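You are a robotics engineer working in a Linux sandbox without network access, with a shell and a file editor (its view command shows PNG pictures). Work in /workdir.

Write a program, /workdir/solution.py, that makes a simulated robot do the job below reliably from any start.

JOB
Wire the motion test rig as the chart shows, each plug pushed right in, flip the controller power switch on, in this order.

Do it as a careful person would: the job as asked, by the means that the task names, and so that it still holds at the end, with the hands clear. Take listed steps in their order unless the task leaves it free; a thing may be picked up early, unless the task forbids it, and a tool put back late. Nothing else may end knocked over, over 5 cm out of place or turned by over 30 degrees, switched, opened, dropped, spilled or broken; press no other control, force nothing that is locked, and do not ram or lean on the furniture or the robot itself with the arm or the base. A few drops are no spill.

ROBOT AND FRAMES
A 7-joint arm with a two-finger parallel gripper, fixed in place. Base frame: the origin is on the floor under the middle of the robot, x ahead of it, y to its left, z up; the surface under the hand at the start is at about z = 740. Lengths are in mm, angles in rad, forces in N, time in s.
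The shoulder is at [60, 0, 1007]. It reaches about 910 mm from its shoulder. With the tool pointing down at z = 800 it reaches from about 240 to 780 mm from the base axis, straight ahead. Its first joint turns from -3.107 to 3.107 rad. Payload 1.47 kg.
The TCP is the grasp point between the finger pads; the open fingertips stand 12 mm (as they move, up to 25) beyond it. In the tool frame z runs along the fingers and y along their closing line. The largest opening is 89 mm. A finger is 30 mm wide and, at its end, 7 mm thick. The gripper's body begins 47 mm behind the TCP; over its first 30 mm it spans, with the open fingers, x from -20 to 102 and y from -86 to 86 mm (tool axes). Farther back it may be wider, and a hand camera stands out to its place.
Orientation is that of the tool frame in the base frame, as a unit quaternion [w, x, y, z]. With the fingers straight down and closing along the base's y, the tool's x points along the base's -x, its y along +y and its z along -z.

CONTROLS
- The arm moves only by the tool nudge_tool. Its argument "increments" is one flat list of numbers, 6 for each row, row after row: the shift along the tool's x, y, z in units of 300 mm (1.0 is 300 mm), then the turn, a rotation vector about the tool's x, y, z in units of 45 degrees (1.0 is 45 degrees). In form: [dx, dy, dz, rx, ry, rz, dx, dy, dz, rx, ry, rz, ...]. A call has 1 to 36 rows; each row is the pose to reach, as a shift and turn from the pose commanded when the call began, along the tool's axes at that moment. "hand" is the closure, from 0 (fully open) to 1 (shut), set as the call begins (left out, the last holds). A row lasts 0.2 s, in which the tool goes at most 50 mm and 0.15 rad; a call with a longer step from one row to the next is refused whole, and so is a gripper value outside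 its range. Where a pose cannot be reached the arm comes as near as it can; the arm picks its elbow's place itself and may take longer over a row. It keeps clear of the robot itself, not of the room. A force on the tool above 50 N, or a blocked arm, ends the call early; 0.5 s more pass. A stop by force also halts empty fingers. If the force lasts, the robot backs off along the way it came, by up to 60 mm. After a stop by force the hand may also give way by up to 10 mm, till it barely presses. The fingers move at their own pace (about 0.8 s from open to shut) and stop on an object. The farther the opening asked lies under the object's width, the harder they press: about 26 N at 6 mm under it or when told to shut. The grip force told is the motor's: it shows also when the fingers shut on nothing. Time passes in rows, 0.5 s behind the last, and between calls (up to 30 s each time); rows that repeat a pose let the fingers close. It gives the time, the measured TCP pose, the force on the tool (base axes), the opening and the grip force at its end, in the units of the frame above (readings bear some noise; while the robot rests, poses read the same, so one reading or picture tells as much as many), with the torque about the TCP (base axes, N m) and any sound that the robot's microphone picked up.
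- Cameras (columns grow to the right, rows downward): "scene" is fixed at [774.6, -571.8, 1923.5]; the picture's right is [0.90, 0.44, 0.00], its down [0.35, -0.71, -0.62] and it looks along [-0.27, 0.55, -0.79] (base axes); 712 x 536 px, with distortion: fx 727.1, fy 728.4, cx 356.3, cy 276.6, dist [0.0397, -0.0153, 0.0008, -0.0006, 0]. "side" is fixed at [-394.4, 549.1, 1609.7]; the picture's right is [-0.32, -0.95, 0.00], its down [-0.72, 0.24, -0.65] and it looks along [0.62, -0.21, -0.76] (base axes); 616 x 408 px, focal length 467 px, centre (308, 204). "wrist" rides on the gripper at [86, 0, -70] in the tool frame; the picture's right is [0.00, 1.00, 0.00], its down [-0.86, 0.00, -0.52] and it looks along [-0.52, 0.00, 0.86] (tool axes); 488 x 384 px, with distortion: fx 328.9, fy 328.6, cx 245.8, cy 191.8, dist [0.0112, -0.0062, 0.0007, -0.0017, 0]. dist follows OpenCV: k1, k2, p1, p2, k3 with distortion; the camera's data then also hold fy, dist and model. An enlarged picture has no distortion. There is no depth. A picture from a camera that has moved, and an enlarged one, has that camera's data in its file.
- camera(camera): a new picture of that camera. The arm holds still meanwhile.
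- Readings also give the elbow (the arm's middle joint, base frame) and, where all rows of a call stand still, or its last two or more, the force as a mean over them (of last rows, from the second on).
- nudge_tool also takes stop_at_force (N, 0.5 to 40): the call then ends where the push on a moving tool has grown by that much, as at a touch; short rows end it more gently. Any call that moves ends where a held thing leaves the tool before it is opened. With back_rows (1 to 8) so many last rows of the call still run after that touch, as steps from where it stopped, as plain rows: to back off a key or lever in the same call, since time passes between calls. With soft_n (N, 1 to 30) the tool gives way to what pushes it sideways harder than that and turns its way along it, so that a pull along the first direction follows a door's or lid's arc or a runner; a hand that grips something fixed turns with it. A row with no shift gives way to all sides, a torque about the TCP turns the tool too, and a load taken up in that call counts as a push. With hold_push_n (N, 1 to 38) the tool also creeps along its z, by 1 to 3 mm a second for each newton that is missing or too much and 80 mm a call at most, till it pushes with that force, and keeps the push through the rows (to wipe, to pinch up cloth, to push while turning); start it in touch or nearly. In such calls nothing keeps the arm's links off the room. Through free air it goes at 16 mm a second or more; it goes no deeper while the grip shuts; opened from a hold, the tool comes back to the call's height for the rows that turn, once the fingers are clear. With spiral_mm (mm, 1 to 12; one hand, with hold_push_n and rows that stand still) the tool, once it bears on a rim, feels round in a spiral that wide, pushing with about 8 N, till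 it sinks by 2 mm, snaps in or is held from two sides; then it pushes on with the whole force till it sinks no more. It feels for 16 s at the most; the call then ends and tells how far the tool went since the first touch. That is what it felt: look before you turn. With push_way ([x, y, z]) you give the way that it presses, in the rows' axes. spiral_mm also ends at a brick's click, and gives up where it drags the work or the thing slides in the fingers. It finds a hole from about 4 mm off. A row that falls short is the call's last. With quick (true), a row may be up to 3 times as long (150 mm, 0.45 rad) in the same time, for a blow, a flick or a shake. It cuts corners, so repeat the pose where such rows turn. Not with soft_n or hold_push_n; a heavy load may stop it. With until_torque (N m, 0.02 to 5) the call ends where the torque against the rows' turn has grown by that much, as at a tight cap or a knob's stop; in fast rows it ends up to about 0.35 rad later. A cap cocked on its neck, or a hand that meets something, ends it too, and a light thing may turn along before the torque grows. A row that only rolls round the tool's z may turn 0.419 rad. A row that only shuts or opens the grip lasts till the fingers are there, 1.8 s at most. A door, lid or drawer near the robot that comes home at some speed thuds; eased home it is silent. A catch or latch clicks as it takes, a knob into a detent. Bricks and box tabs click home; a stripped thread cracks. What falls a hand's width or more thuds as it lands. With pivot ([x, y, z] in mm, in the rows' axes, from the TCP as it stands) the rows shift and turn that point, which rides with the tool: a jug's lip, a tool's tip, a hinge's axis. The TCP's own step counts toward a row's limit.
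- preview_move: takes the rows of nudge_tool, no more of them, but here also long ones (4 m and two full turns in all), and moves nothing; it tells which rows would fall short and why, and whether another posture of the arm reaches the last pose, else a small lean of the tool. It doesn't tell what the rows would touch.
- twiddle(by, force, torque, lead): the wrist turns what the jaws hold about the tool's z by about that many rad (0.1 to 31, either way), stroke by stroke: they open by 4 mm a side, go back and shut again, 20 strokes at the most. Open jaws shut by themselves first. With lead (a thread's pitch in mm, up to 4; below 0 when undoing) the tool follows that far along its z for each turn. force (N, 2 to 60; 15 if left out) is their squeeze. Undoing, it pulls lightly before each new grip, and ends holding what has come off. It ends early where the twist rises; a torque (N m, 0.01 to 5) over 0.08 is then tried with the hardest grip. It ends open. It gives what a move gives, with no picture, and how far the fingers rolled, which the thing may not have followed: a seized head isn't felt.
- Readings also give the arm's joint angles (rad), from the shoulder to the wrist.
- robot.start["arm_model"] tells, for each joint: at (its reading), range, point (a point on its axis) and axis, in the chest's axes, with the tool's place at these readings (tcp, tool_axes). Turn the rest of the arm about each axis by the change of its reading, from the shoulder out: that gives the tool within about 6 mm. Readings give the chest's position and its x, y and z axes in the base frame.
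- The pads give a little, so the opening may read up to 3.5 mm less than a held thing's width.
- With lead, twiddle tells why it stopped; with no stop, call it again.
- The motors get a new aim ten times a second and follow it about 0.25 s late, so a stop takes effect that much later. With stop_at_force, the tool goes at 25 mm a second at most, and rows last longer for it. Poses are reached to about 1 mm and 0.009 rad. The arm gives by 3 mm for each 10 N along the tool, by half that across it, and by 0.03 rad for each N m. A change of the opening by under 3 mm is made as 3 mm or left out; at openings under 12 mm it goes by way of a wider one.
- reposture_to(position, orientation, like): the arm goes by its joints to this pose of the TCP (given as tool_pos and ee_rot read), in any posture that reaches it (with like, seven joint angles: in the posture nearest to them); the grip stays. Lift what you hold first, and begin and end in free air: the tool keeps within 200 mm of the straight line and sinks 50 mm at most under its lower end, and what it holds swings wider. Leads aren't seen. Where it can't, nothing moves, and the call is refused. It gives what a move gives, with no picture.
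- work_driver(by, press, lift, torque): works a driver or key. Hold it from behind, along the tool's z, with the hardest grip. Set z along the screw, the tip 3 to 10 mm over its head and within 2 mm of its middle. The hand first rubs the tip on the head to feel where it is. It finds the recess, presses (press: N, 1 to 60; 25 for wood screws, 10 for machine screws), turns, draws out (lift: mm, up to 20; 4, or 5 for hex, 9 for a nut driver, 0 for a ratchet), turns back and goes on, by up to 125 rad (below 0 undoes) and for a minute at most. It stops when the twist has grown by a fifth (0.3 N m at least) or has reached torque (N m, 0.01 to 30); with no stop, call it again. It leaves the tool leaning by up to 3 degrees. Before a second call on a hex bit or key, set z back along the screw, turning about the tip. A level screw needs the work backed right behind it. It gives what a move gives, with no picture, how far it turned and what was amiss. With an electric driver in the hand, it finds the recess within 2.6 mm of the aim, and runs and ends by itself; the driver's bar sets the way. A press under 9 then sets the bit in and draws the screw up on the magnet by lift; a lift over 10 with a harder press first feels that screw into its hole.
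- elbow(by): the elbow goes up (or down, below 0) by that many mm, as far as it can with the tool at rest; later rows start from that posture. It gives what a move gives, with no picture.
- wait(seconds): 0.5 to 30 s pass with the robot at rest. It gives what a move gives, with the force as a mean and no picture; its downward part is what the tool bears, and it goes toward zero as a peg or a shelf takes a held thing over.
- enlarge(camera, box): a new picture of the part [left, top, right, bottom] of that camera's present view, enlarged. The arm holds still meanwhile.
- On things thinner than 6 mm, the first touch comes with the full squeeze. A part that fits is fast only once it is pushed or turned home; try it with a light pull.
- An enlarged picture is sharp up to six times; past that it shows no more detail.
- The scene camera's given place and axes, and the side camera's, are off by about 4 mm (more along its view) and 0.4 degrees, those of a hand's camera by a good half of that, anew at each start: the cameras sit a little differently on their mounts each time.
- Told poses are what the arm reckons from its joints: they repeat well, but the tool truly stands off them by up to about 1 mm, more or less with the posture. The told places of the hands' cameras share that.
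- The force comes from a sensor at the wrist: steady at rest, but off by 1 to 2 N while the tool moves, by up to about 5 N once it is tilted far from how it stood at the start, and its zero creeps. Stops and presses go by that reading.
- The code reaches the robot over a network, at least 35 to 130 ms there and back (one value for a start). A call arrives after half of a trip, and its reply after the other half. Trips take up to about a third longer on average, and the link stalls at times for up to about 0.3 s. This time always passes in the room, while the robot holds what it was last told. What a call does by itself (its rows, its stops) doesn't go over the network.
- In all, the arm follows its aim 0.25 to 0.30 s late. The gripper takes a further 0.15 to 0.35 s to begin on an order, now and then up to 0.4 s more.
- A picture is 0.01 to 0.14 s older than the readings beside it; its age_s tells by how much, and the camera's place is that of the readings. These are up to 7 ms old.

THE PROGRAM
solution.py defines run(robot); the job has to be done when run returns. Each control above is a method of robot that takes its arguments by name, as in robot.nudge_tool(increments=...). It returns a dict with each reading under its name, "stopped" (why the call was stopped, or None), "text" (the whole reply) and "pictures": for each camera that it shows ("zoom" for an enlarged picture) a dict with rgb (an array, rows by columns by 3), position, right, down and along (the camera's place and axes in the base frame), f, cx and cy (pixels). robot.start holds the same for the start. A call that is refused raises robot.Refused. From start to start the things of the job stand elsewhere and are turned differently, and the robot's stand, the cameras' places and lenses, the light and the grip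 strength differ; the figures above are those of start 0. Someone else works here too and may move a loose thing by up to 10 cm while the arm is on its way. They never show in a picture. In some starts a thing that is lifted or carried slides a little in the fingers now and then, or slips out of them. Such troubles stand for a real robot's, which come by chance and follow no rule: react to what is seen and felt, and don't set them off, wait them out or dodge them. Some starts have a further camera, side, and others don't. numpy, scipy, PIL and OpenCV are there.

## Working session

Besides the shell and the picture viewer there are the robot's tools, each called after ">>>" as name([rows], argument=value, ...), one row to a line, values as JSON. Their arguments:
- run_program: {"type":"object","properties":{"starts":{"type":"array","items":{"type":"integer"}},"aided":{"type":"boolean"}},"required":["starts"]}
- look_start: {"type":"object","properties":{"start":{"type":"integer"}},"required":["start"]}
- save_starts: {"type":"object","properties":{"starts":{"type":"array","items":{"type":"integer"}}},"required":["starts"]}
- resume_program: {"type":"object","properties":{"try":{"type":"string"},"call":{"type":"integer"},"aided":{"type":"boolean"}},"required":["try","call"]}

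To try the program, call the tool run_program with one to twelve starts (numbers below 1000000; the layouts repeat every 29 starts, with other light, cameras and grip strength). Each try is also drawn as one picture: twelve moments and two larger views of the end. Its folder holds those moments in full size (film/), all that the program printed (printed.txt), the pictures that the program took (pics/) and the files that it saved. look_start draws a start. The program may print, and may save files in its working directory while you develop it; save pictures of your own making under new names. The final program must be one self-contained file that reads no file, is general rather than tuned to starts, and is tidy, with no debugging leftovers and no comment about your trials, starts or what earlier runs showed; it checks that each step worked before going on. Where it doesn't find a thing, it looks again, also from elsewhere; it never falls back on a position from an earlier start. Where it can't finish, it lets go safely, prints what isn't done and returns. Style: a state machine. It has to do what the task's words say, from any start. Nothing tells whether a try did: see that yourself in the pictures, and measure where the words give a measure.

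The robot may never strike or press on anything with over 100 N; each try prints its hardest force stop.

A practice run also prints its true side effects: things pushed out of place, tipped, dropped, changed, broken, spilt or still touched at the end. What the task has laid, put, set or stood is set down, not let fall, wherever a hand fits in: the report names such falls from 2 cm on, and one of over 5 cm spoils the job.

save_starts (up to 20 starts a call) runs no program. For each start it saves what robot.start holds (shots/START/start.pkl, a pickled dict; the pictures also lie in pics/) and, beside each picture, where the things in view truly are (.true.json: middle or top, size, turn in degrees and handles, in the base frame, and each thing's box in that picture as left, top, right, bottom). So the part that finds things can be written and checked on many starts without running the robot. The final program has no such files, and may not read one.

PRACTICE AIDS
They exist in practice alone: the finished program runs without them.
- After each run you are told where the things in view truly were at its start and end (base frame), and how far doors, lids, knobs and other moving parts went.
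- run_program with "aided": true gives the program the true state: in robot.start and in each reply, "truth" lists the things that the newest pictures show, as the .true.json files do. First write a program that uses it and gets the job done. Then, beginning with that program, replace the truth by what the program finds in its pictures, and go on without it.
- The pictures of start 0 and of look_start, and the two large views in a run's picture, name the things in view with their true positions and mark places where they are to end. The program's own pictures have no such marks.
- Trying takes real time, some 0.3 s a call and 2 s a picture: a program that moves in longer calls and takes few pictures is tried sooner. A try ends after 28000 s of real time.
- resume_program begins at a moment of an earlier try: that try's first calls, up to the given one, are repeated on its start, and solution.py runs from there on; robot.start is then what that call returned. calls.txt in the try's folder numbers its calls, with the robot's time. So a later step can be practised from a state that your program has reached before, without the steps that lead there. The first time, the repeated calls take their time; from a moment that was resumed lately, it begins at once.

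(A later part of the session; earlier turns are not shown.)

View /workdir/view/a.png

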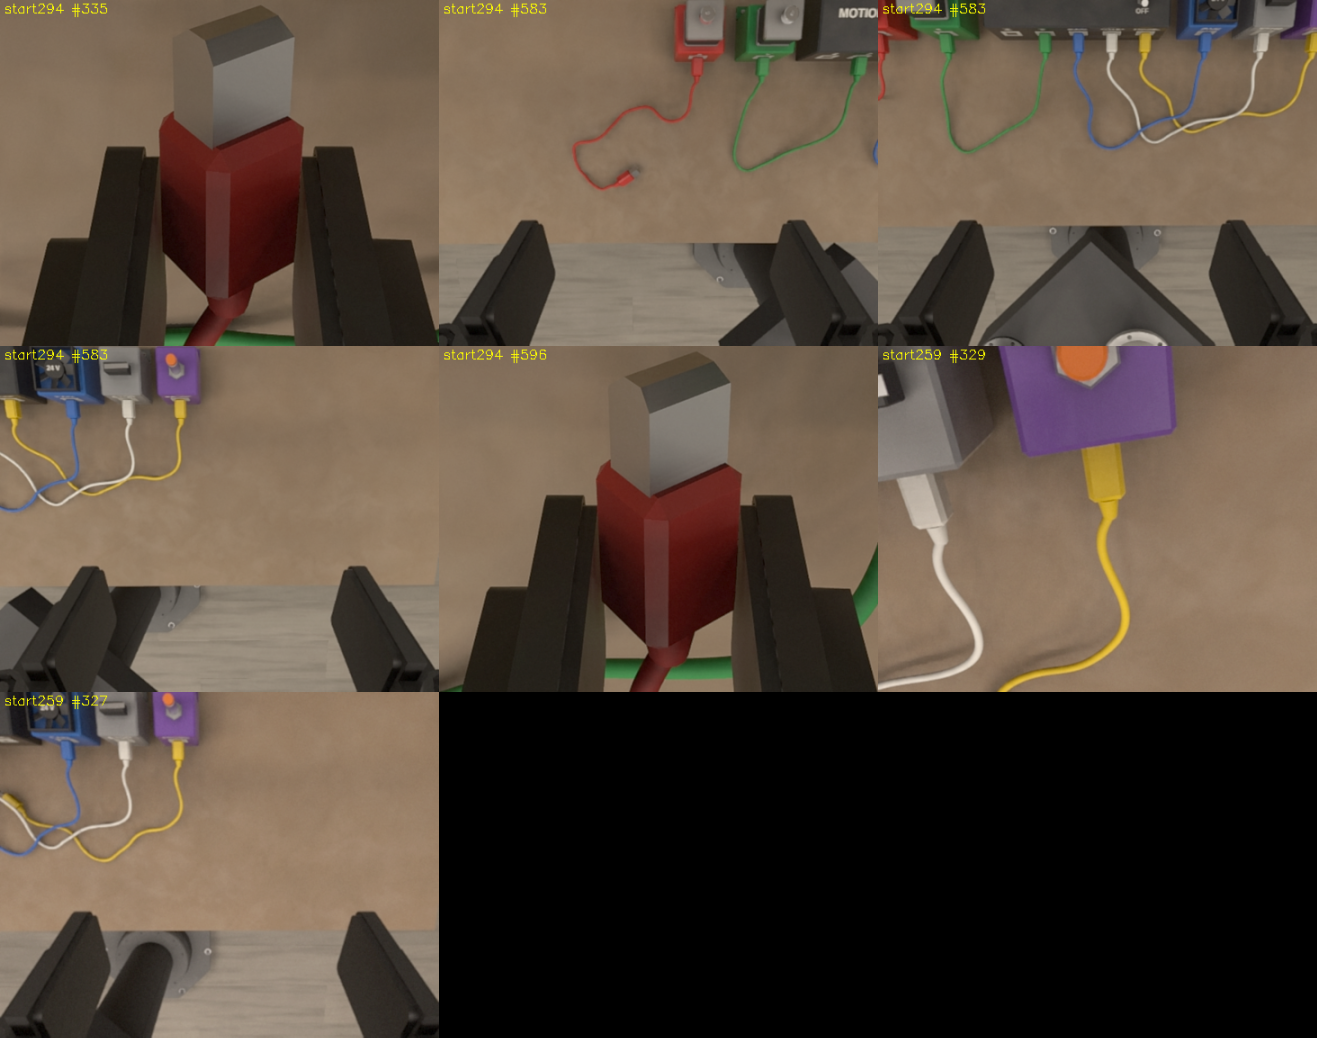

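```bash
cd /workdir && wc -l src/*.py && cat src/80_job.py
```

```text
   22 src/00_head.py
   24 src/05_job.py
  154 src/10_geom.py
  148 src/20_arm.py
  107 src/30_vision.py
  142 src/40_rig.py
  208 src/50_plugs.py
  189 src/60_table.py
  301 src/70_plan.py
  482 src/80_job.py
 1777 total


# ----------------------------------------------------------- state machine

SURVEY_Z = TABLE_Z + 360.0
MAX_PICKS, MAX_FAILURES = 50, 10


class Job:
    """Each state is a method that returns the next state, or None at the end."""

    def __init__(self, robot):
        self.robot, self.arm = robot, Arm(robot)
        self.kin = self.arm.kin
        self.rig = self.table = None
        self.filled = []            # sockets with their plug pushed home
        self.tries = Counter()      # of each step
        self.failures = Counter()   # at each socket
        self.mirages = []           # places where a closer look showed no plug
        self.tugs = {socket: [] for socket in SOCKET_COLOUR}    # those made for each socket's plug
        self.reseated = set()       # sockets whose plug has been pushed home a second time
        self.missed = set()         # sockets whose plug got away from the fingers where it lies
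        self.misfits = [np.zeros(3)]    # of the sockets as felt, against the rig as now reckoned
        self.socket = self.plug = self.grasp = self.hold = None
        self.switched = False

    def again(self, step, limit):
        self.tries[step] += 1
        return self.tries[step] <= limit

    @property
    def ahead(self):
        return level(self.rig.heading)

    def reach_upright(self, position, axes):
        """Travel high up to this pose, arriving with the elbow upright."""
        arm, joints = self.arm, self.kin.posture(position, axes)
        if joints is not None and abs(arm.joints[2]) > 1.3:
            if arm.position[2] < SURVEY_Z - 40:
                arm.travel(at_height(arm.position, TRAVEL_Z), arm.axes)
                arm.travel(position, axes)
            arm.reposture(position, axes, joints)
        return arm.travel(position, axes)

    def overview(self, places):
        """Pictures of the table in front of the rig, from these places (u, v)."""
        views, axes = [], tool_axes(self.rig.heading, 0.35)
        for u, v in places:
            go = self.reach_upright if abs(u) < 150 else self.arm.travel
            go(self.rig.world([u, v, SURVEY_Z]), axes)
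            views.append(self.arm.look())
        return views

    # ------------------------------------------------------------- the rig

    def find_rig(self):
        views = [View(picture) for picture in self.robot.start["pictures"].values()]
        self.rig = locate_rig(views)
        for azimuth in self.kin.azimuth(self.arm.position) + np.array([0, 0.6, 1.2, -0.6, -1.2]):
            if self.rig is None:
                self.arm.travel(at_height(self.kin.shoulder + 400 * level(azimuth), SURVEY_Z), tool_axes(azimuth, 0.7))
                views.append(self.arm.look())
                self.rig = locate_rig(views)
        return self.finish if self.rig is None else self.measure_sockets

    def measure_sockets(self):
        arm, rough = self.arm, self.rig
        arm.set_opening(FULL_OPENING)
        views = self.overview([(50, -165), (-200, -165)])
        arm.brown = brown_in(views, rough)
        for u in np.array([-170, -20, 130, 280]) + 35 * self.tries["sockets"]:
            position = rough.world([u, -120, TRAVEL_Z])
            facing = rough.heading + min(0, wrap(self.kin.azimuth(position) - 0.15 - rough.heading))
            arm.travel(position, tool_axes(facing + np.pi, -0.15))
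            views.append(arm.look())
        if not arm.mount.any():
            arm.mount = fit_mount(views)
            views = [arm.remount(view) for view in views]
        rig = measure_rig(views[2:], rough)
        if rig is not None:
            rig.sockets = {**rough.sockets, **rig.sockets}
            self.rig = rig
        if len(self.rig.sockets) == len(SOCKET_COLOUR):
            return self.survey
        return self.measure_sockets if self.again("sockets", 3) else self.finish

    # ---------------------------------------------------------- the choice

    def survey(self):
        if len(self.filled) == len(SOCKET_COLOUR):
            return self.inspect
        if not self.again("pick", MAX_PICKS):
            return self.finish
        self.arm.travel(at_height(self.arm.position, max(self.arm.position[2], TRAVEL_Z)), self.arm.axes)
        self.arm.set_opening(FULL_OPENING)
        places = [(-290, -140), (50, -165), (390, -135)]
        if self.rig.local(self.arm.position)[0] > 50:
            places.reverse()
        self.table = Table(self.overview(places), self.rig, self.filled, self.mirages)
        return self.choose

    def choose(self):
        pairs, options = pairings(self.table), []
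        forecast = Forecast(self.table, pairs)
        for plug, socket in pairs:
            if self.failures[socket] < MAX_FAILURES:
                grasp = self.way_to_take(plug, socket)
                cost = (1.5 if grasp is None else 0.15 * grasp.cost) + 1.5 * self.failures[socket]
                options.append((cost + forecast.cost(socket, forecast.filled), socket, plug))
        if not options:
            return self.survey if self.again("survey", 3) else self.finish
        _, self.socket, self.plug = min(options, key=lambda option: option[0])
        return self.aim

    def way_to_take(self, plug, socket):
        if plug.score < 0.8:
            return None
        return plan_grasp(self.kin, self.table, plug, socket, boldness=self.tries["tug", socket] % 4,
                          max_roll=0.2 if socket in self.missed else 0.3)

    def failed(self):
        self.failures[self.socket] += 1
        return self.survey

    def hover(self, plug):
        """Put the camera over a plug."""
        for pitch in (0.0, 0.2, 0.4):
            position = at_height(plug.middle - level(plug.heading) * (10 + 150 * pitch), TRAVEL_Z)
            axes = tool_axes(plug.heading, pitch)
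            if self.kin.posture(position, axes) is not None:
                return self.arm.travel(position, axes)
        azimuth = self.kin.azimuth(plug.middle)
        return self.arm.travel(at_height(plug.middle - 150 * level(azimuth), TRAVEL_Z), tool_axes(azimuth, 0.7))

    def aim(self):
        """Look at the chosen plug from close by, and settle how to take it."""
        for look in range(3):
            guess = self.plug
            if not self.hover(guess):
                break
            view = self.arm.look_closely(guess.middle, 1.7) if guess.score else self.arm.look()
            near = Table([view], self.rig, self.filled)
            plug = min(near.plugs_of(guess.colour), key=lambda p: np.linalg.norm(p.middle - guess.middle), default=None)
            moved = np.inf if plug is None else np.linalg.norm(plug.middle - guess.middle)
            if moved > 120 and not look:
                gone = guess.score > 0.95 and all(np.linalg.norm(guess.middle - place) > 15 for place in self.mirages)
                self.mirages.append(guess.middle)
                return self.failed() if gone else self.tug
            if look and (moved > 25 or plug.score < min(guess.score, 0.8)):
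                break
            near.fill_in(self.table, view, without=guess)
            self.table, self.plug = near, plug
            if plug.score > 0.8 and guess.score and moved < 25 and abs(wrap(plug.heading - guess.heading)) < 0.6:
                self.grasp = self.way_to_take(plug, self.socket)
                return self.tug if self.grasp is None else self.grip
        return self.tug

    # ------------------------------------------------------------ handling

    def descend(self, grasp):
        """Bring the open fingers down round a plug or a cord, pressing other
        cords out of the way; True if they got there."""
        arm, position, upward = self.arm, grasp.position, grasp.upward
        arm.set_opening(grasp.opening)
        if not (arm.travel(position + upward * (TRAVEL_Z - position[2]), grasp.axes)
                and arm.move(position + 24 * upward, step=12, stop_at_force=8) and arm.settle()):
            return False
        for force in (3.5, 9):
            if not arm.move(position, step=4, stop_at_force=force):
                arm.move(arm.position + 0.6 * upward)
            if (arm.position - position) @ upward < max(1.5, 6.5 - grasp.lift):
                return True
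        return False

    def withdraw(self, upward=UP):
        """Raise the empty hand; should a cord catch on it, give way and open."""
        arm = self.arm
        arm.move(arm.position + 25 * upward, step=8)
        for _ in range(3):
            rest = arm.force
            if arm.move(at_height(arm.position, max(arm.position[2], TRAVEL_Z)), step=5, stop_at_force=7):
                return
            arm.move(arm.position + 40 * unit(arm.force - rest - 0.5 * UP), step=5, stop_at_force=10)
            arm.set_opening(45)

    def holding(self):
        """Whether the jaws stand as far apart as a plug is wide, or its diagonal long."""
        return -2.5 < self.arm.opening - PLUG_WIDTH[self.plug.colour] < 6.5

    def shut_on(self, grasp):
        """Shut the fingers.  A rolled hand can sink further once they are nearly shut."""
        if abs(grasp.roll) > 0.15:
            nearly = PLUG_WIDTH[self.plug.colour] + 3
            room = (grasp.opening - nearly) / 2 * np.tan(abs(grasp.roll)) + 2
            self.arm.set_opening(nearly)
            if not self.arm.move(self.arm.position - room * grasp.upward, step=1.5, stop_at_force=3):
                self.arm.move(self.arm.position + 0.6 * grasp.upward)
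        self.arm.set_opening(0)

    def grip(self):
        arm, grasp = self.arm, self.grasp
        if self.descend(grasp):
            self.shut_on(grasp)
            with_cord = arm.opening > PLUG_WIDTH[self.plug.colour] + 4 and cords_beside(self.table, grasp) > 20
            if self.holding() and not with_cord:
                self.hold = hold_of(grasp, arm.measured()[0])
                return self.lift
            missed = arm.opening < 8
            arm.set_opening(grasp.opening)
            if missed:
                self.missed.add(self.socket)
                self.withdraw(grasp.upward)
                return self.failed()
        self.withdraw(grasp.upward)
        return self.tug

    def held_face(self):
        return self.arm.position + self.arm.axes @ self.hold.face

    @property
    def pull(self):
        """How hard the held plug's cord may be drawn: harder each time it has caught."""
        return min(10 + 4 * self.tries["caught", self.socket], 22)

    def lift(self):
        """Raise the plug and bring it clear of the rig, with the hand upright."""
        face, heading = self.held_face() + 14 * self.grasp.upward, self.plug.heading
        u, v, _ = self.rig.local(face)
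        clear = self.rig.world([u, min(v, CARRY_V), TABLE_Z + 28])
        path = [(self.arm.position + 14 * self.grasp.upward, self.arm.axes), self.hold.pose(clear, heading)]
        if not self.arm.follow(path, step=10, stop_at_force=self.pull) or not self.holding():
            return self.let_go
        if self.plug.colour in SQUARE_TIPPED and self.arm.opening < PLUG_HEIGHT + 0.55:
            return self.turn_over
        return self.carry if can_insert(self.kin, self.rig, self.socket, self.hold) else self.lay_aside

    def carry(self):
        arm, rig = self.arm, self.rig
        u = rig.u_of(self.socket)
        raised = arm.position + UP * (CARRY_Z - self.held_face()[2])
        if not (arm.move(raised, step=10, stop_at_force=self.pull)
                and arm.follow(arm.arc(*self.hold.pose(rig.world([u, CARRY_V, CARRY_Z]), rig.heading))
                               + [self.hold.pose(rig.world([u, -55, CARRY_Z]), rig.heading)],
                               step=15, swing=0.1, stop_at_force=self.pull)):
            return self.let_go
        self.tries["push"] = 0
        return self.check_hold

    def see_hold(self):
        """Update how the plug sits in the hand; False if it does not show there."""
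        view = self.arm.look_closely(self.held_face() - 4 * self.arm.axes[:, 0], 3.0)
        hold, plainness = fit_held(view, self.plug.colour, self.hold)
        if plainness < (0.45 if abs(hold.pitch - self.hold.pitch) < 0.1 else 0.55):
            return False
        self.hold = Hold(hold.face, hold.pitch if abs(hold.pitch - self.hold.pitch) > 0.03 else self.hold.pitch,
                         hold.roll if abs(hold.roll) > 0.04 and self.plug.colour in SQUARE_TIPPED else 0.0)
        return True

    def check_hold(self):
        if not self.holding():
            return self.let_go
        self.plug = Plug(self.plug.colour, at_height(self.held_face(), LYING_Z), self.rig.heading)
        if self.see_hold() and self.hold.depth > 2.5 and can_insert(self.kin, self.rig, self.socket, self.hold):
            return self.insert
        self.failures[self.socket] += 1
        return self.lay_aside

    def push_home(self):
        """Press along the socket's axis, giving way sideways, and ease off again."""
        self.arm.press(self.ahead, 38, 11, soft_n=3)
        self.arm.press(self.ahead, 2, 7, soft_n=3)

    def gap(self):
        return (self.rig.sockets[self.socket] - self.held_face()) @ self.ahead

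    def insert(self):
        """Ease the tip in, feeling round for the hole if it does not sink, and push till the plug is heard to snap."""
        arm, tip, snaps = self.arm, TIPS[self.plug.colour][0], self.arm.snaps
        aside = (0, 0, 2, -2)[self.tries["push"]] * self.rig.axes[0]
        home, axes = self.hold.pose(self.rig.sockets[self.socket] + aside, self.rig.heading)
        before = home - (tip + 7) * self.ahead
        if (arm.follow([(before - 6 * self.ahead + 10 * UP, axes), (before, axes)], step=8, stop_at_force=self.pull)
                and arm.settle() and self.holding()):
            arm.move(home, step=2, stop_at_force=4)
            arm.press(self.ahead, 13, 6, soft_n=3)
            if self.gap() > tip - 6 and self.holding():
                arm.press(self.ahead, 20, 3, spiral_mm=5)
            if self.gap() < tip - 2 and self.holding():
                self.push_home()
            if arm.snaps > snaps:
                self.learn_rig()
                return self.release
        return self.back_off

    def back_off(self):
        """Draw the plug back from a socket that it did not snap into."""
        arm, rig = self.arm, self.rig
        arm.move(arm.position - max(25 - self.gap(), 3) * self.ahead, step=5, stop_at_force=38)
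        if arm.opening < 9:
            arm.set_opening(26)
            self.withdraw()
            return self.failed() if self.gap_seen(self.socket) is None else self.release
        if not arm.move(*self.hold.pose(rig.world([rig.u_of(self.socket), -55, CARRY_Z]), rig.heading),
                        step=8, stop_at_force=8):
            return self.let_go
        if self.again("push", 3):
            return self.check_hold
        self.failures[self.socket] += 1
        return self.lay_aside

    def learn_rig(self):
        """Shift the rig to where its sockets have been felt to be."""
        self.misfits.append(at_height(self.held_face() - self.rig.sockets[self.socket], 0))
        shift = np.median(self.misfits, 0)
        self.rig, self.misfits = self.rig.shifted(shift), [misfit - shift for misfit in self.misfits]

    def release(self):
        self.arm.set_opening(24)
        self.withdraw()
        self.filled.append(self.socket)
        print(f"{self.plug.colour} plug is in {self.socket}")
        return self.survey

    # ------------------------------------------------------------ recovery

    def put_down(self):
        """Lower the hand till the plug or the fingers meet the table, and open."""
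        arm = self.arm
        if arm.opening > 1.5:
            drop = (arm.position + hand_points(26) @ arm.axes.T)[:, 2].min() - TABLE_Z - 1
            arm.move(arm.position - UP * drop, step=4, stop_at_force=3.5)
        arm.set_opening(26)
        if arm.axes[2, 2] > -0.8:    # a hand on its side first draws back from under the plug
            arm.move(arm.position - 25 * arm.axes[:, 2], step=5)
        self.withdraw()

    def let_go(self):
        """The plug slipped out or its cord is caught."""
        self.tries["caught", self.socket] += self.holding()
        self.put_down()
        return self.failed()

    def lay_aside(self):
        """Lay the held plug where it can be taken better."""
        arm = self.arm
        spot = free_spot(self.kin, self.table, self.plug, self.hold, self.socket)
        over = at_height(spot.face, self.held_face()[2])
        self.failures[self.socket] += 0.25
        arm.follow(arm.arc(*self.hold.pose(over, spot.heading)), step=15, swing=0.1, stop_at_force=7)
        self.put_down()
        return self.survey

    def turn_over(self):
        """A square tip that stands on edge does not fit.  The bend that a cord keeps behind its
        plug decides how the plug lies: bend it anew with the plug rolled, and lay it down so."""
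        arm = self.arm
        top, away, heading, bent, laid = plan_turn_over(self.kin, self.rig, self.socket, self.hold)
        below = Plug(self.plug.colour, at_height(top, LYING_Z), heading)
        spot = free_spot(self.kin, self.table, below, laid, self.socket)
        self.failures[self.socket] += 1
        if (arm.move(at_height(arm.position, TABLE_Z + 90), step=10, stop_at_force=self.pull)
                and arm.follow(arm.arc(*self.hold.pose(top, heading)) + [bent.pose(top, heading)],
                               step=15, swing=0.1, stop_at_force=self.pull)):
            if other_end(self.socket) in self.filled:
                arm.move(arm.position + 170 * away, step=5, stop_at_force=2)
            arm.follow([bent.pose(top, heading), laid.pose(spot.face + 20 * UP, heading)], step=10, stop_at_force=7)
        self.put_down()
        return self.survey

    def pinch(self, grasp):
        """Take a cord between the fingertips, or else raise the hand again."""
        if self.descend(grasp) and self.arm.set_opening(0) and self.arm.opening > 1.5:
            return True
        self.arm.set_opening(grasp.opening)
        self.withdraw()
        return False

    def tug(self):
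        """Draw a plug that cannot be taken out into the open by its cord."""
        if self.rig.local(self.plug.middle)[1] < EDGE_V:
            return self.haul
        arm, earlier = self.arm, self.tugs[self.socket]
        plan = plan_tug(self.kin, self.table, self.plug, self.socket, earlier)
        self.tries["tug", self.socket] += 1
        self.missed.discard(self.socket)
        if plan is None:
            return self.failed()
        earlier.append(plan)
        grasp, shift = plan
        if self.pinch(grasp):
            start = arm.position + TUG_LIFT * UP
            if not arm.follow([(start, arm.axes), (start + shift, arm.axes)], step=5, stop_at_force=self.pull):
                self.tries["caught", self.socket] += 1
                arm.move(arm.position - 10 * unit(shift), step=5)
            self.put_down()
        self.failures[self.socket] += 0.5
        return self.survey

    def haul(self):
        """Pinch the cord of a plug that hangs over the table's edge, and lift the plug back."""
        arm, plan = self.arm, plan_haul(self.kin, self.table, self.plug)
        if plan is not None and self.pinch(plan[0]):
            rest, top = plan[1], arm.position + 90 * self.ahead + 150 * UP
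            arm.follow([(arm.position + 30 * UP, arm.axes), (top, arm.axes), (top, rest.axes),
                        (rest.position + 15 * UP, rest.axes)], step=10, swing=0.1, stop_at_force=7)
            self.put_down()
        return self.failed()

    # ------------------------------------------------------------- the end

    def gap_seen(self, socket):
        """How far the plug stands out of this socket as seen from above, or None if it is not there."""
        arm, rig = self.arm, self.rig
        if abs(rig.local(arm.position) - [rig.u_of(socket), -82, TRAVEL_Z]).max() > 50:
            arm.travel(rig.world([rig.u_of(socket) + 40, -82, TRAVEL_Z]), tool_axes(rig.heading, 0.35))
        return gap_at_socket(arm.look_closely(rig.sockets[socket] - 18 * self.ahead, 4.0), rig, socket)

    def inspect(self):
        """See that every plug still sits as far in as the others."""
        rig = self.rig
        self.arm.set_opening(26)
        gaps = {socket: self.gap_seen(socket) for socket in sorted(self.filled, key=rig.u_of)}
        self.filled = [socket for socket in self.filled if gaps[socket] is not None]
        if len(self.filled) < len(SOCKET_COLOUR):
            return self.survey
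        self.socket = max(gaps, key=lambda socket: gaps[socket] - 5 * (socket in self.reseated))
        gap = gaps[self.socket] - np.median(list(gaps.values()))
        if gap < (6.5 if self.socket in self.reseated else 1.5):
            return self.flip_switch
        self.plug = Plug(SOCKET_COLOUR[self.socket], rig.sockets[self.socket] - gap * self.ahead, rig.heading)
        if self.again("reseat", 3):
            return self.reseat
        self.filled.remove(self.socket)
        return self.finish

    def reseat(self):
        """Take a plug that stands out of its socket and push it home."""
        arm = self.arm
        grasp = Grasp(self.plug, 0.22, 0.0, 24, 6, SOCKET_Z - TABLE_Z - 8)
        if self.descend(grasp):
            arm.set_opening(0)
            if self.holding():
                self.push_home()
                self.reseated.add(self.socket)
            arm.set_opening(24)
        self.withdraw()
        return self.inspect

    def flip_switch(self):
        """Push the lever over with a finger's inner face, then feel that it stays there."""
        arm, rig = self.arm, self.rig

        def place(v, height=101):
            return rig.world([0, v, TABLE_Z + height])

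        arm.travel(at_height(arm.position, TRAVEL_Z), arm.axes)
        arm.set_opening(44)
        if (arm.travel(place(25, TRAVEL_Z - TABLE_Z), tool_axes(rig.heading - np.pi / 2))
                and arm.move(place(25), step=10, stop_at_force=5)):
            arm.move(place(53), step=2, stop_at_force=38)
            arm.move(place(38), step=5)
            touched = not arm.move(place(60), step=1.5, stop_at_force=3)
            self.switched = touched and rig.local(arm.position)[1] > 49
            arm.move(place(40), step=5)
        self.withdraw()
        return self.flip_switch if not self.switched and self.again("switch", 2) else self.finish

    def finish(self):
        if self.rig is not None:
            self.arm.travel(self.rig.world([50, -165, SURVEY_Z - 100]), tool_axes(self.rig.heading, 0.35))
        for socket, colour in SOCKET_COLOUR.items():
            if socket not in self.filled:
                print(f"not done: {colour} plug into {socket}")
        print("the controller is switched on" if self.switched else "not done: power switch")
        return None


def run(robot):
    job = Job(robot)
    state = job.find_rig
    while state is not None:
        state = state()
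```

```bash
cd /workdir && cat src/00_head.py src/05_job.py src/10_geom.py src/20_arm.py
```

```text
"""Wire the motion test rig as its chart shows, then switch the controller on.

Lengths are in mm, angles in rad, forces in N.  Rig coordinates are (u, v, z):
u runs to the left along the row of sockets, v into the rig, z is the height.
"""
import functools
import itertools
from collections import Counter
from dataclasses import dataclass, field, replace

import cv2
import numpy as np
from scipy import ndimage
from scipy.optimize import least_squares, minimize
from scipy.sparse.csgraph import dijkstra
from scipy.spatial import ConvexHull, distance_matrix
from scipy.spatial.transform import Rotation

UP = np.array([0.0, 0.0, 1.0])
TABLE_Z = 740.0
TABLE_BROWN = np.array([125.0, 100.0, 76.0])

# The chart: each lead joins a controller socket and a device.  The numbers say
# about where those sockets lie along the rig, measured from the power switch.
CHART = {
    "red": (("controller X", 168), ("X motor", 342)),
    "green": (("controller Y", 124), ("Y motor", 254)),
    "blue": (("controller FAN", 80), ("fan", -88)),
    "white": (("controller STOP", 36), ("end stop", -163)),
    "yellow": (("controller PROBE", -8), ("bed probe", -233)),
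}
SOCKET_COLOUR = {name: colour for colour, ends in CHART.items() for name, _ in ends}
HOUSINGS = {"red": 342, "green": 254, "blue": -88, "purple": -233}
SOCKET_Z = TABLE_Z + 38.0
PLATE_HALF = (12.0, 10.0)


# A plug's own frame: x toward the tip, origin in the middle of the body's front face.
PLUG_WIDTH = {"red": 15.0, "green": 15.0, "blue": 14.0, "white": 14.0, "yellow": 14.0}
TIPS = {    # length, half width, half height
    "red": (14.0, 5.8, 4.0), "green": (14.0, 5.8, 4.0), "blue": (10.0, 2.65, 2.65),
    "white": (15.0, 1.65, 1.65), "yellow": (15.0, 1.65, 1.65)}
SQUARE_TIPPED = ("red", "green")
PLUG_LENGTH, PLUG_HEIGHT, PLUG_CHAMFER, SLEEVE_LENGTH = 24.0, 14.0, 2.0, 8.0
LYING_Z = TABLE_Z + PLUG_HEIGHT / 2


# ---------------------------------------------------------------- geometry

def unit(v):
    v = np.asarray(v, float)
    return v / np.linalg.norm(v)


def wrap(angle):
    return (angle + np.pi) % (2 * np.pi) - np.pi


def level(heading):
    return np.array([np.cos(heading), np.sin(heading), 0.0])


def turn(axis, angle):
    x, y, z = axis
    k = np.array([[0, -z, y], [z, 0, -x], [-y, x, 0]])
    return np.eye(3) + np.sin(angle) * k + (1 - np.cos(angle)) * k @ k


def rotvec(matrix):
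    return Rotation.from_matrix(matrix).as_rotvec()


def at_height(point, z):
    return np.array([point[0], point[1], z], float)


def tool_axes(heading, pitch=0.0, roll=0.0):
    """Fingers down, the camera's side of the hand toward heading.  Pitch swings
    the fingertips forward; roll, about the heading, swings them to the left."""
    ahead, left = level(heading), level(heading + np.pi / 2)
    return turn(ahead, roll) @ turn(left, -pitch) @ np.column_stack([ahead, -left, -UP])


def heading_of(axes):
    return np.arctan2(axes[1, 0], axes[0, 0])


def pose_of(reply):
    w, x, y, z = reply["ee_rot"]
    return np.array(reply["tool_pos"], float), Rotation.from_quat([x, y, z, w]).as_matrix()


class View:
    """A picture with its camera's place, axes and lens."""

    def __init__(self, data):
        self.rgb = np.ascontiguousarray(data["rgb"], np.uint8)
        self.origin = np.array(data["position"], float)
        self.axes = np.array([unit(data[k]) for k in ("right", "down", "along")])
        self.focal = np.array([data["f"], data.get("fy", data["f"])], float)
        self.centre = np.array([data["cx"], data["cy"]], float)
        self.dist = np.array(data.get("dist", np.zeros(5)), float)
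        self.size = np.array(self.rgb.shape[1::-1])
        self.brown = TABLE_BROWN    # about how this camera renders the table

    def _distort(self, n):
        k1, k2, p1, p2, k3 = self.dist[:5]
        x, y = n[..., 0], n[..., 1]
        r2 = np.minimum(x * x + y * y, 2.0)
        gain = 1 + r2 * (k1 + r2 * (k2 + r2 * k3))
        return np.stack([x * gain + 2 * p1 * x * y + p2 * (r2 + 2 * x * x),
                         y * gain + p1 * (r2 + 2 * y * y) + 2 * p2 * x * y], -1)

    def project(self, points):
        """Pixel coordinates in which whole numbers are the pixels' middles."""
        c = (np.asarray(points, float) - self.origin) @ self.axes.T
        n = c[..., :2] / np.maximum(c[..., 2:], 1.0)
        return (self._distort(n) if self.dist.any() else n) * self.focal + self.centre - 0.5

    def rays(self, pixels):
        seen = (np.asarray(pixels, float) + 0.5 - self.centre) / self.focal
        n = seen.copy()
        for _ in range(5):
            n += seen - self._distort(n)
        return n @ self.axes[:2] + self.axes[2]

    def on_level(self, pixels, z):
        rays = self.rays(pixels)
        return self.origin + rays * (z - self.origin[2]) / np.minimum(rays[..., 2:], -1e-3)

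    def shows(self, points, border=0):
        px = self.project(points)
        return ((px >= border) & (px <= self.size - 1 - border)).all(-1)

    def pixel_rays(self):
        return self.rays(np.stack(np.meshgrid(*map(np.arange, self.size)), -1))

    def sample(self, image, points):
        """The image's values at the projections of a 2-D array of points."""
        px = self.project(points).astype(np.float32)
        return cv2.remap(image, px[..., 0], px[..., 1], cv2.INTER_LINEAR, borderValue=0)


class Kinematics:
    """The arm's joints, from the model told at the start."""

    def __init__(self, start):
        model, chest = start["arm_model"], np.array(start["chest position"])
        axes = np.array(start["chest axes"], float)
        self.rest = np.array(model["at"])
        self.limits = np.array(model["range"])
        self.points = np.array(model["point"]) @ axes + chest
        self.axes = np.array([unit(a) for a in model["axis"]]) @ axes
        self.tcp = np.array(model["tcp"]) @ axes + chest
        self.tool = (np.array(model["tool_axes"]) @ axes).T
        self.shoulder = self.points[1]

    def forward(self, joints):
        rot, shift, points, axes = np.eye(3), np.zeros(3), [], []
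        for point, axis, angle in zip(self.points, self.axes, joints - self.rest):
            points.append(rot @ point + shift)
            axes.append(rot @ axis)
            step = turn(axis, angle)
            shift = shift + rot @ (point - step @ point)
            rot = rot @ step
        return rot @ self.tcp + shift, rot @ self.tool, np.array(points), np.array(axes)

    def solve(self, position, axes, guess, margin=0.08):
        """Joint angles near guess for this pose, or None."""
        low, high = self.limits[:, 0] + margin, self.limits[:, 1] - margin
        low[3] = 0.6    # keeps the elbow bent
        joints = np.clip(guess, low, high)
        for _ in range(40):
            tcp, tool, points, spins = self.forward(joints)
            error = np.r_[position - tcp, 300 * rotvec(axes @ tool.T)]
            if np.linalg.norm(error) < 0.3:
                return joints
            jacobian = np.vstack([np.cross(spins, tcp - points).T, 300 * spins.T])
            free = np.ones(7, bool)
            for _ in range(3):
                j = jacobian * free
                step = j.T @ np.linalg.solve(j @ j.T + 25 * np.eye(6), error)
                stuck = ((joints <= low) & (step < 0)) | ((joints >= high) & (step > 0))
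                if not stuck.any():
                    break
                free &= ~stuck
            joints = np.clip(joints + step * min(1, 0.3 / (np.abs(step).max() + 1e-9)), low, high)
        return None

    def azimuth(self, position):
        return np.arctan2(position[1] - self.shoulder[1], position[0] - self.shoulder[0])

    def spin(self, position, axes):
        """The last joint's angle for this pose with the elbow straight up."""
        return wrap(self.azimuth(position) - heading_of(axes))

    def posture(self, position, axes):
        """An elbow-up posture for this pose, or None."""
        guess = np.array([self.azimuth(position), 0.4, 0, 1.7, 0, 0.9, self.spin(position, axes)])
        return self.solve(position, axes, guess)

# --------------------------------------------------------------------- arm

FULL_OPENING = 89.0
CAMERA_AT = np.array([86.0, 0.0, -70.0])    # tool frame
MAX_ROWS = 36
TRAVEL_Z = TABLE_Z + 165.0    # the fingers pass over the whole rig


class Arm:
    """Moves in base coordinates, and pictures from the hand's camera."""

    def __init__(self, robot):
        self.robot = robot
        self.kin = Kinematics(robot.start)
        self.reply = robot.start
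        self.position, self.axes = pose_of(robot.start)    # as commanded
        self.snaps = 0    # how many have been heard
        self.mount = np.zeros(6)    # the camera's shift and turn on its mount, tool frame
        self.brown = TABLE_BROWN    # the table as that camera renders it
        self.lens = View(robot.start["pictures"]["wrist"])

    @property
    def joints(self):
        return np.array(self.reply["joint angles"], float)

    @property
    def opening(self):
        return self.reply["gripper_width"]

    @property
    def force(self):
        return np.array(self.reply["ft_force"], float)

    def measured(self):
        return pose_of(self.reply)

    def resync(self):
        self.position, self.axes = self.measured()

    def send(self, poses, **options):
        """One call through these poses; True unless it was stopped."""
        rows = [np.r_[(p - self.position) @ self.axes / 300, rotvec(self.axes.T @ a) / (np.pi / 4)]
                for p, a in poses]
        self.reply = self.robot.nudge_tool(increments=np.ravel(rows).tolist(), **options)
        self.snaps += "snap" in self.reply["text"].partition("heard")[2].split("\n")[0]
        if self.reply["stopped"]:
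            self.resync()
            return False
        self.position, self.axes = poses[-1]
        return True

    def follow(self, path, step=48.0, swing=0.14, **options):
        """Straight lines through the poses of path; True unless stopped."""
        poses, (p0, a0) = [], (self.position, self.axes)
        for p1, a1 in path:
            spin = rotvec(a0.T @ a1)
            count = int(max(np.linalg.norm(p1 - p0) / step, np.linalg.norm(spin) / swing)) + 1
            poses += [(p0 + (p1 - p0) * k, a0 @ Rotation.from_rotvec(spin * k).as_matrix())
                      for k in np.arange(1, count + 1) / count]
            p0, a0 = p1, a1
        return all(self.send(poses[i:i + MAX_ROWS], **options) for i in range(0, len(poses), MAX_ROWS))

    def move(self, position, axes=None, **options):
        return self.follow([(np.array(position, float), self.axes if axes is None else axes)], **options)

    def arc(self, position, axes):
        """Poses on the straight line to this one, turning the way round that
        keeps the last joint within its range."""
        kin, start = self.kin, self.position
        spin = self.joints[6] + wrap(kin.spin(start, self.axes) - self.joints[6])
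        angle = wrap(kin.azimuth(position) - kin.azimuth(start)) + spin - kin.spin(position, axes)
        lean = rotvec(self.axes.T @ turn(UP, -angle) @ axes)
        return [(start + (position - start) * k,
                 turn(UP, angle * k) @ self.axes @ Rotation.from_rotvec(lean * k).as_matrix())
                for k in np.linspace(0, 1, int(abs(angle)) + 2)[1:]]

    def travel(self, position, axes):
        """Take the empty hand over the rig's top to this pose."""
        if self.position[2] < TRAVEL_Z - 1 and not self.move(at_height(self.position, TRAVEL_Z), step=25):
            return False
        above = at_height(position, max(position[2], TRAVEL_Z))
        return self.follow(self.arc(above, axes) + [(position, axes)]) and self.raise_elbow() and self.settle(3.0)

    def raise_elbow(self):
        """An elbow that is left to one side takes the first joint to its end."""
        if abs(np.sin(self.joints[1]) * np.sin(self.joints[2])) > 0.12:
            self.reply = self.robot.elbow(by=200)
        return not self.reply["stopped"]

    def settle(self, within=0.6):
        """In free air, take out what the tool stands off the commanded pose."""
        goal = self.position, self.axes
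        for attempt in range(4):
            position, axes = self.measured()
            off = np.linalg.norm(goal[0] - position), np.linalg.norm(rotvec(axes.T @ goal[1]))
            if off[0] < within and off[1] < 0.02 * within:
                return True
            self.resync()
            if attempt == 3 or off[0] > 15 or off[1] > 0.12:
                break
            if not self.move(*goal):
                return False
        return off[0] < 2.0 and off[1] < 0.03

    def press(self, way, force, rows, **options):
        """Push along way with this force for so many rows."""
        way = (way @ self.axes).tolist()
        self.send([(self.position, self.axes)] * rows, hold_push_n=force, push_way=way, **options)
        self.resync()

    def set_opening(self, width):
        return self.send([(self.position, self.axes)], hand=float(np.clip(1 - width / FULL_OPENING, 0, 1)))

    def reposture(self, position, axes, joints):
        x, y, z, w = Rotation.from_matrix(axes).as_quat().tolist()
        try:
            self.reply = self.robot.reposture_to(position=position.tolist(), orientation=[w, x, y, z],
                                                 like=joints.tolist())
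        except self.robot.Refused:
            return False
        self.resync()
        return not self.reply["stopped"]

    def remount(self, view):
        axes = view.tool[1]
        view.origin = view.origin + axes @ self.mount[:3]
        view.axes = view.axes @ Rotation.from_rotvec(axes @ self.mount[3:]).as_matrix().T
        return view

    def _view(self, picture):
        view = View(picture)
        view.tool, view.opening, view.brown = self.measured(), self.opening, self.brown
        return self.remount(view)

    def look(self):
        return self._view(self.robot.camera(camera="wrist")["pictures"]["wrist"])

    def look_closely(self, point, zoom):
        """An enlarged picture around a point."""
        position, axes = self.measured()
        start_position, start_axes = pose_of(self.robot.start)
        middle = self.lens.project(start_position + start_axes @ ((point - position) @ axes))
        half = self.lens.size / (2 * zoom)
        middle = np.clip(middle, half, self.lens.size - half)
        box = [int(round(v)) for v in np.r_[middle - half, middle + half]]
        return self._view(self.robot.enlarge(camera="wrist", box=box)["pictures"]["zoom"])
```

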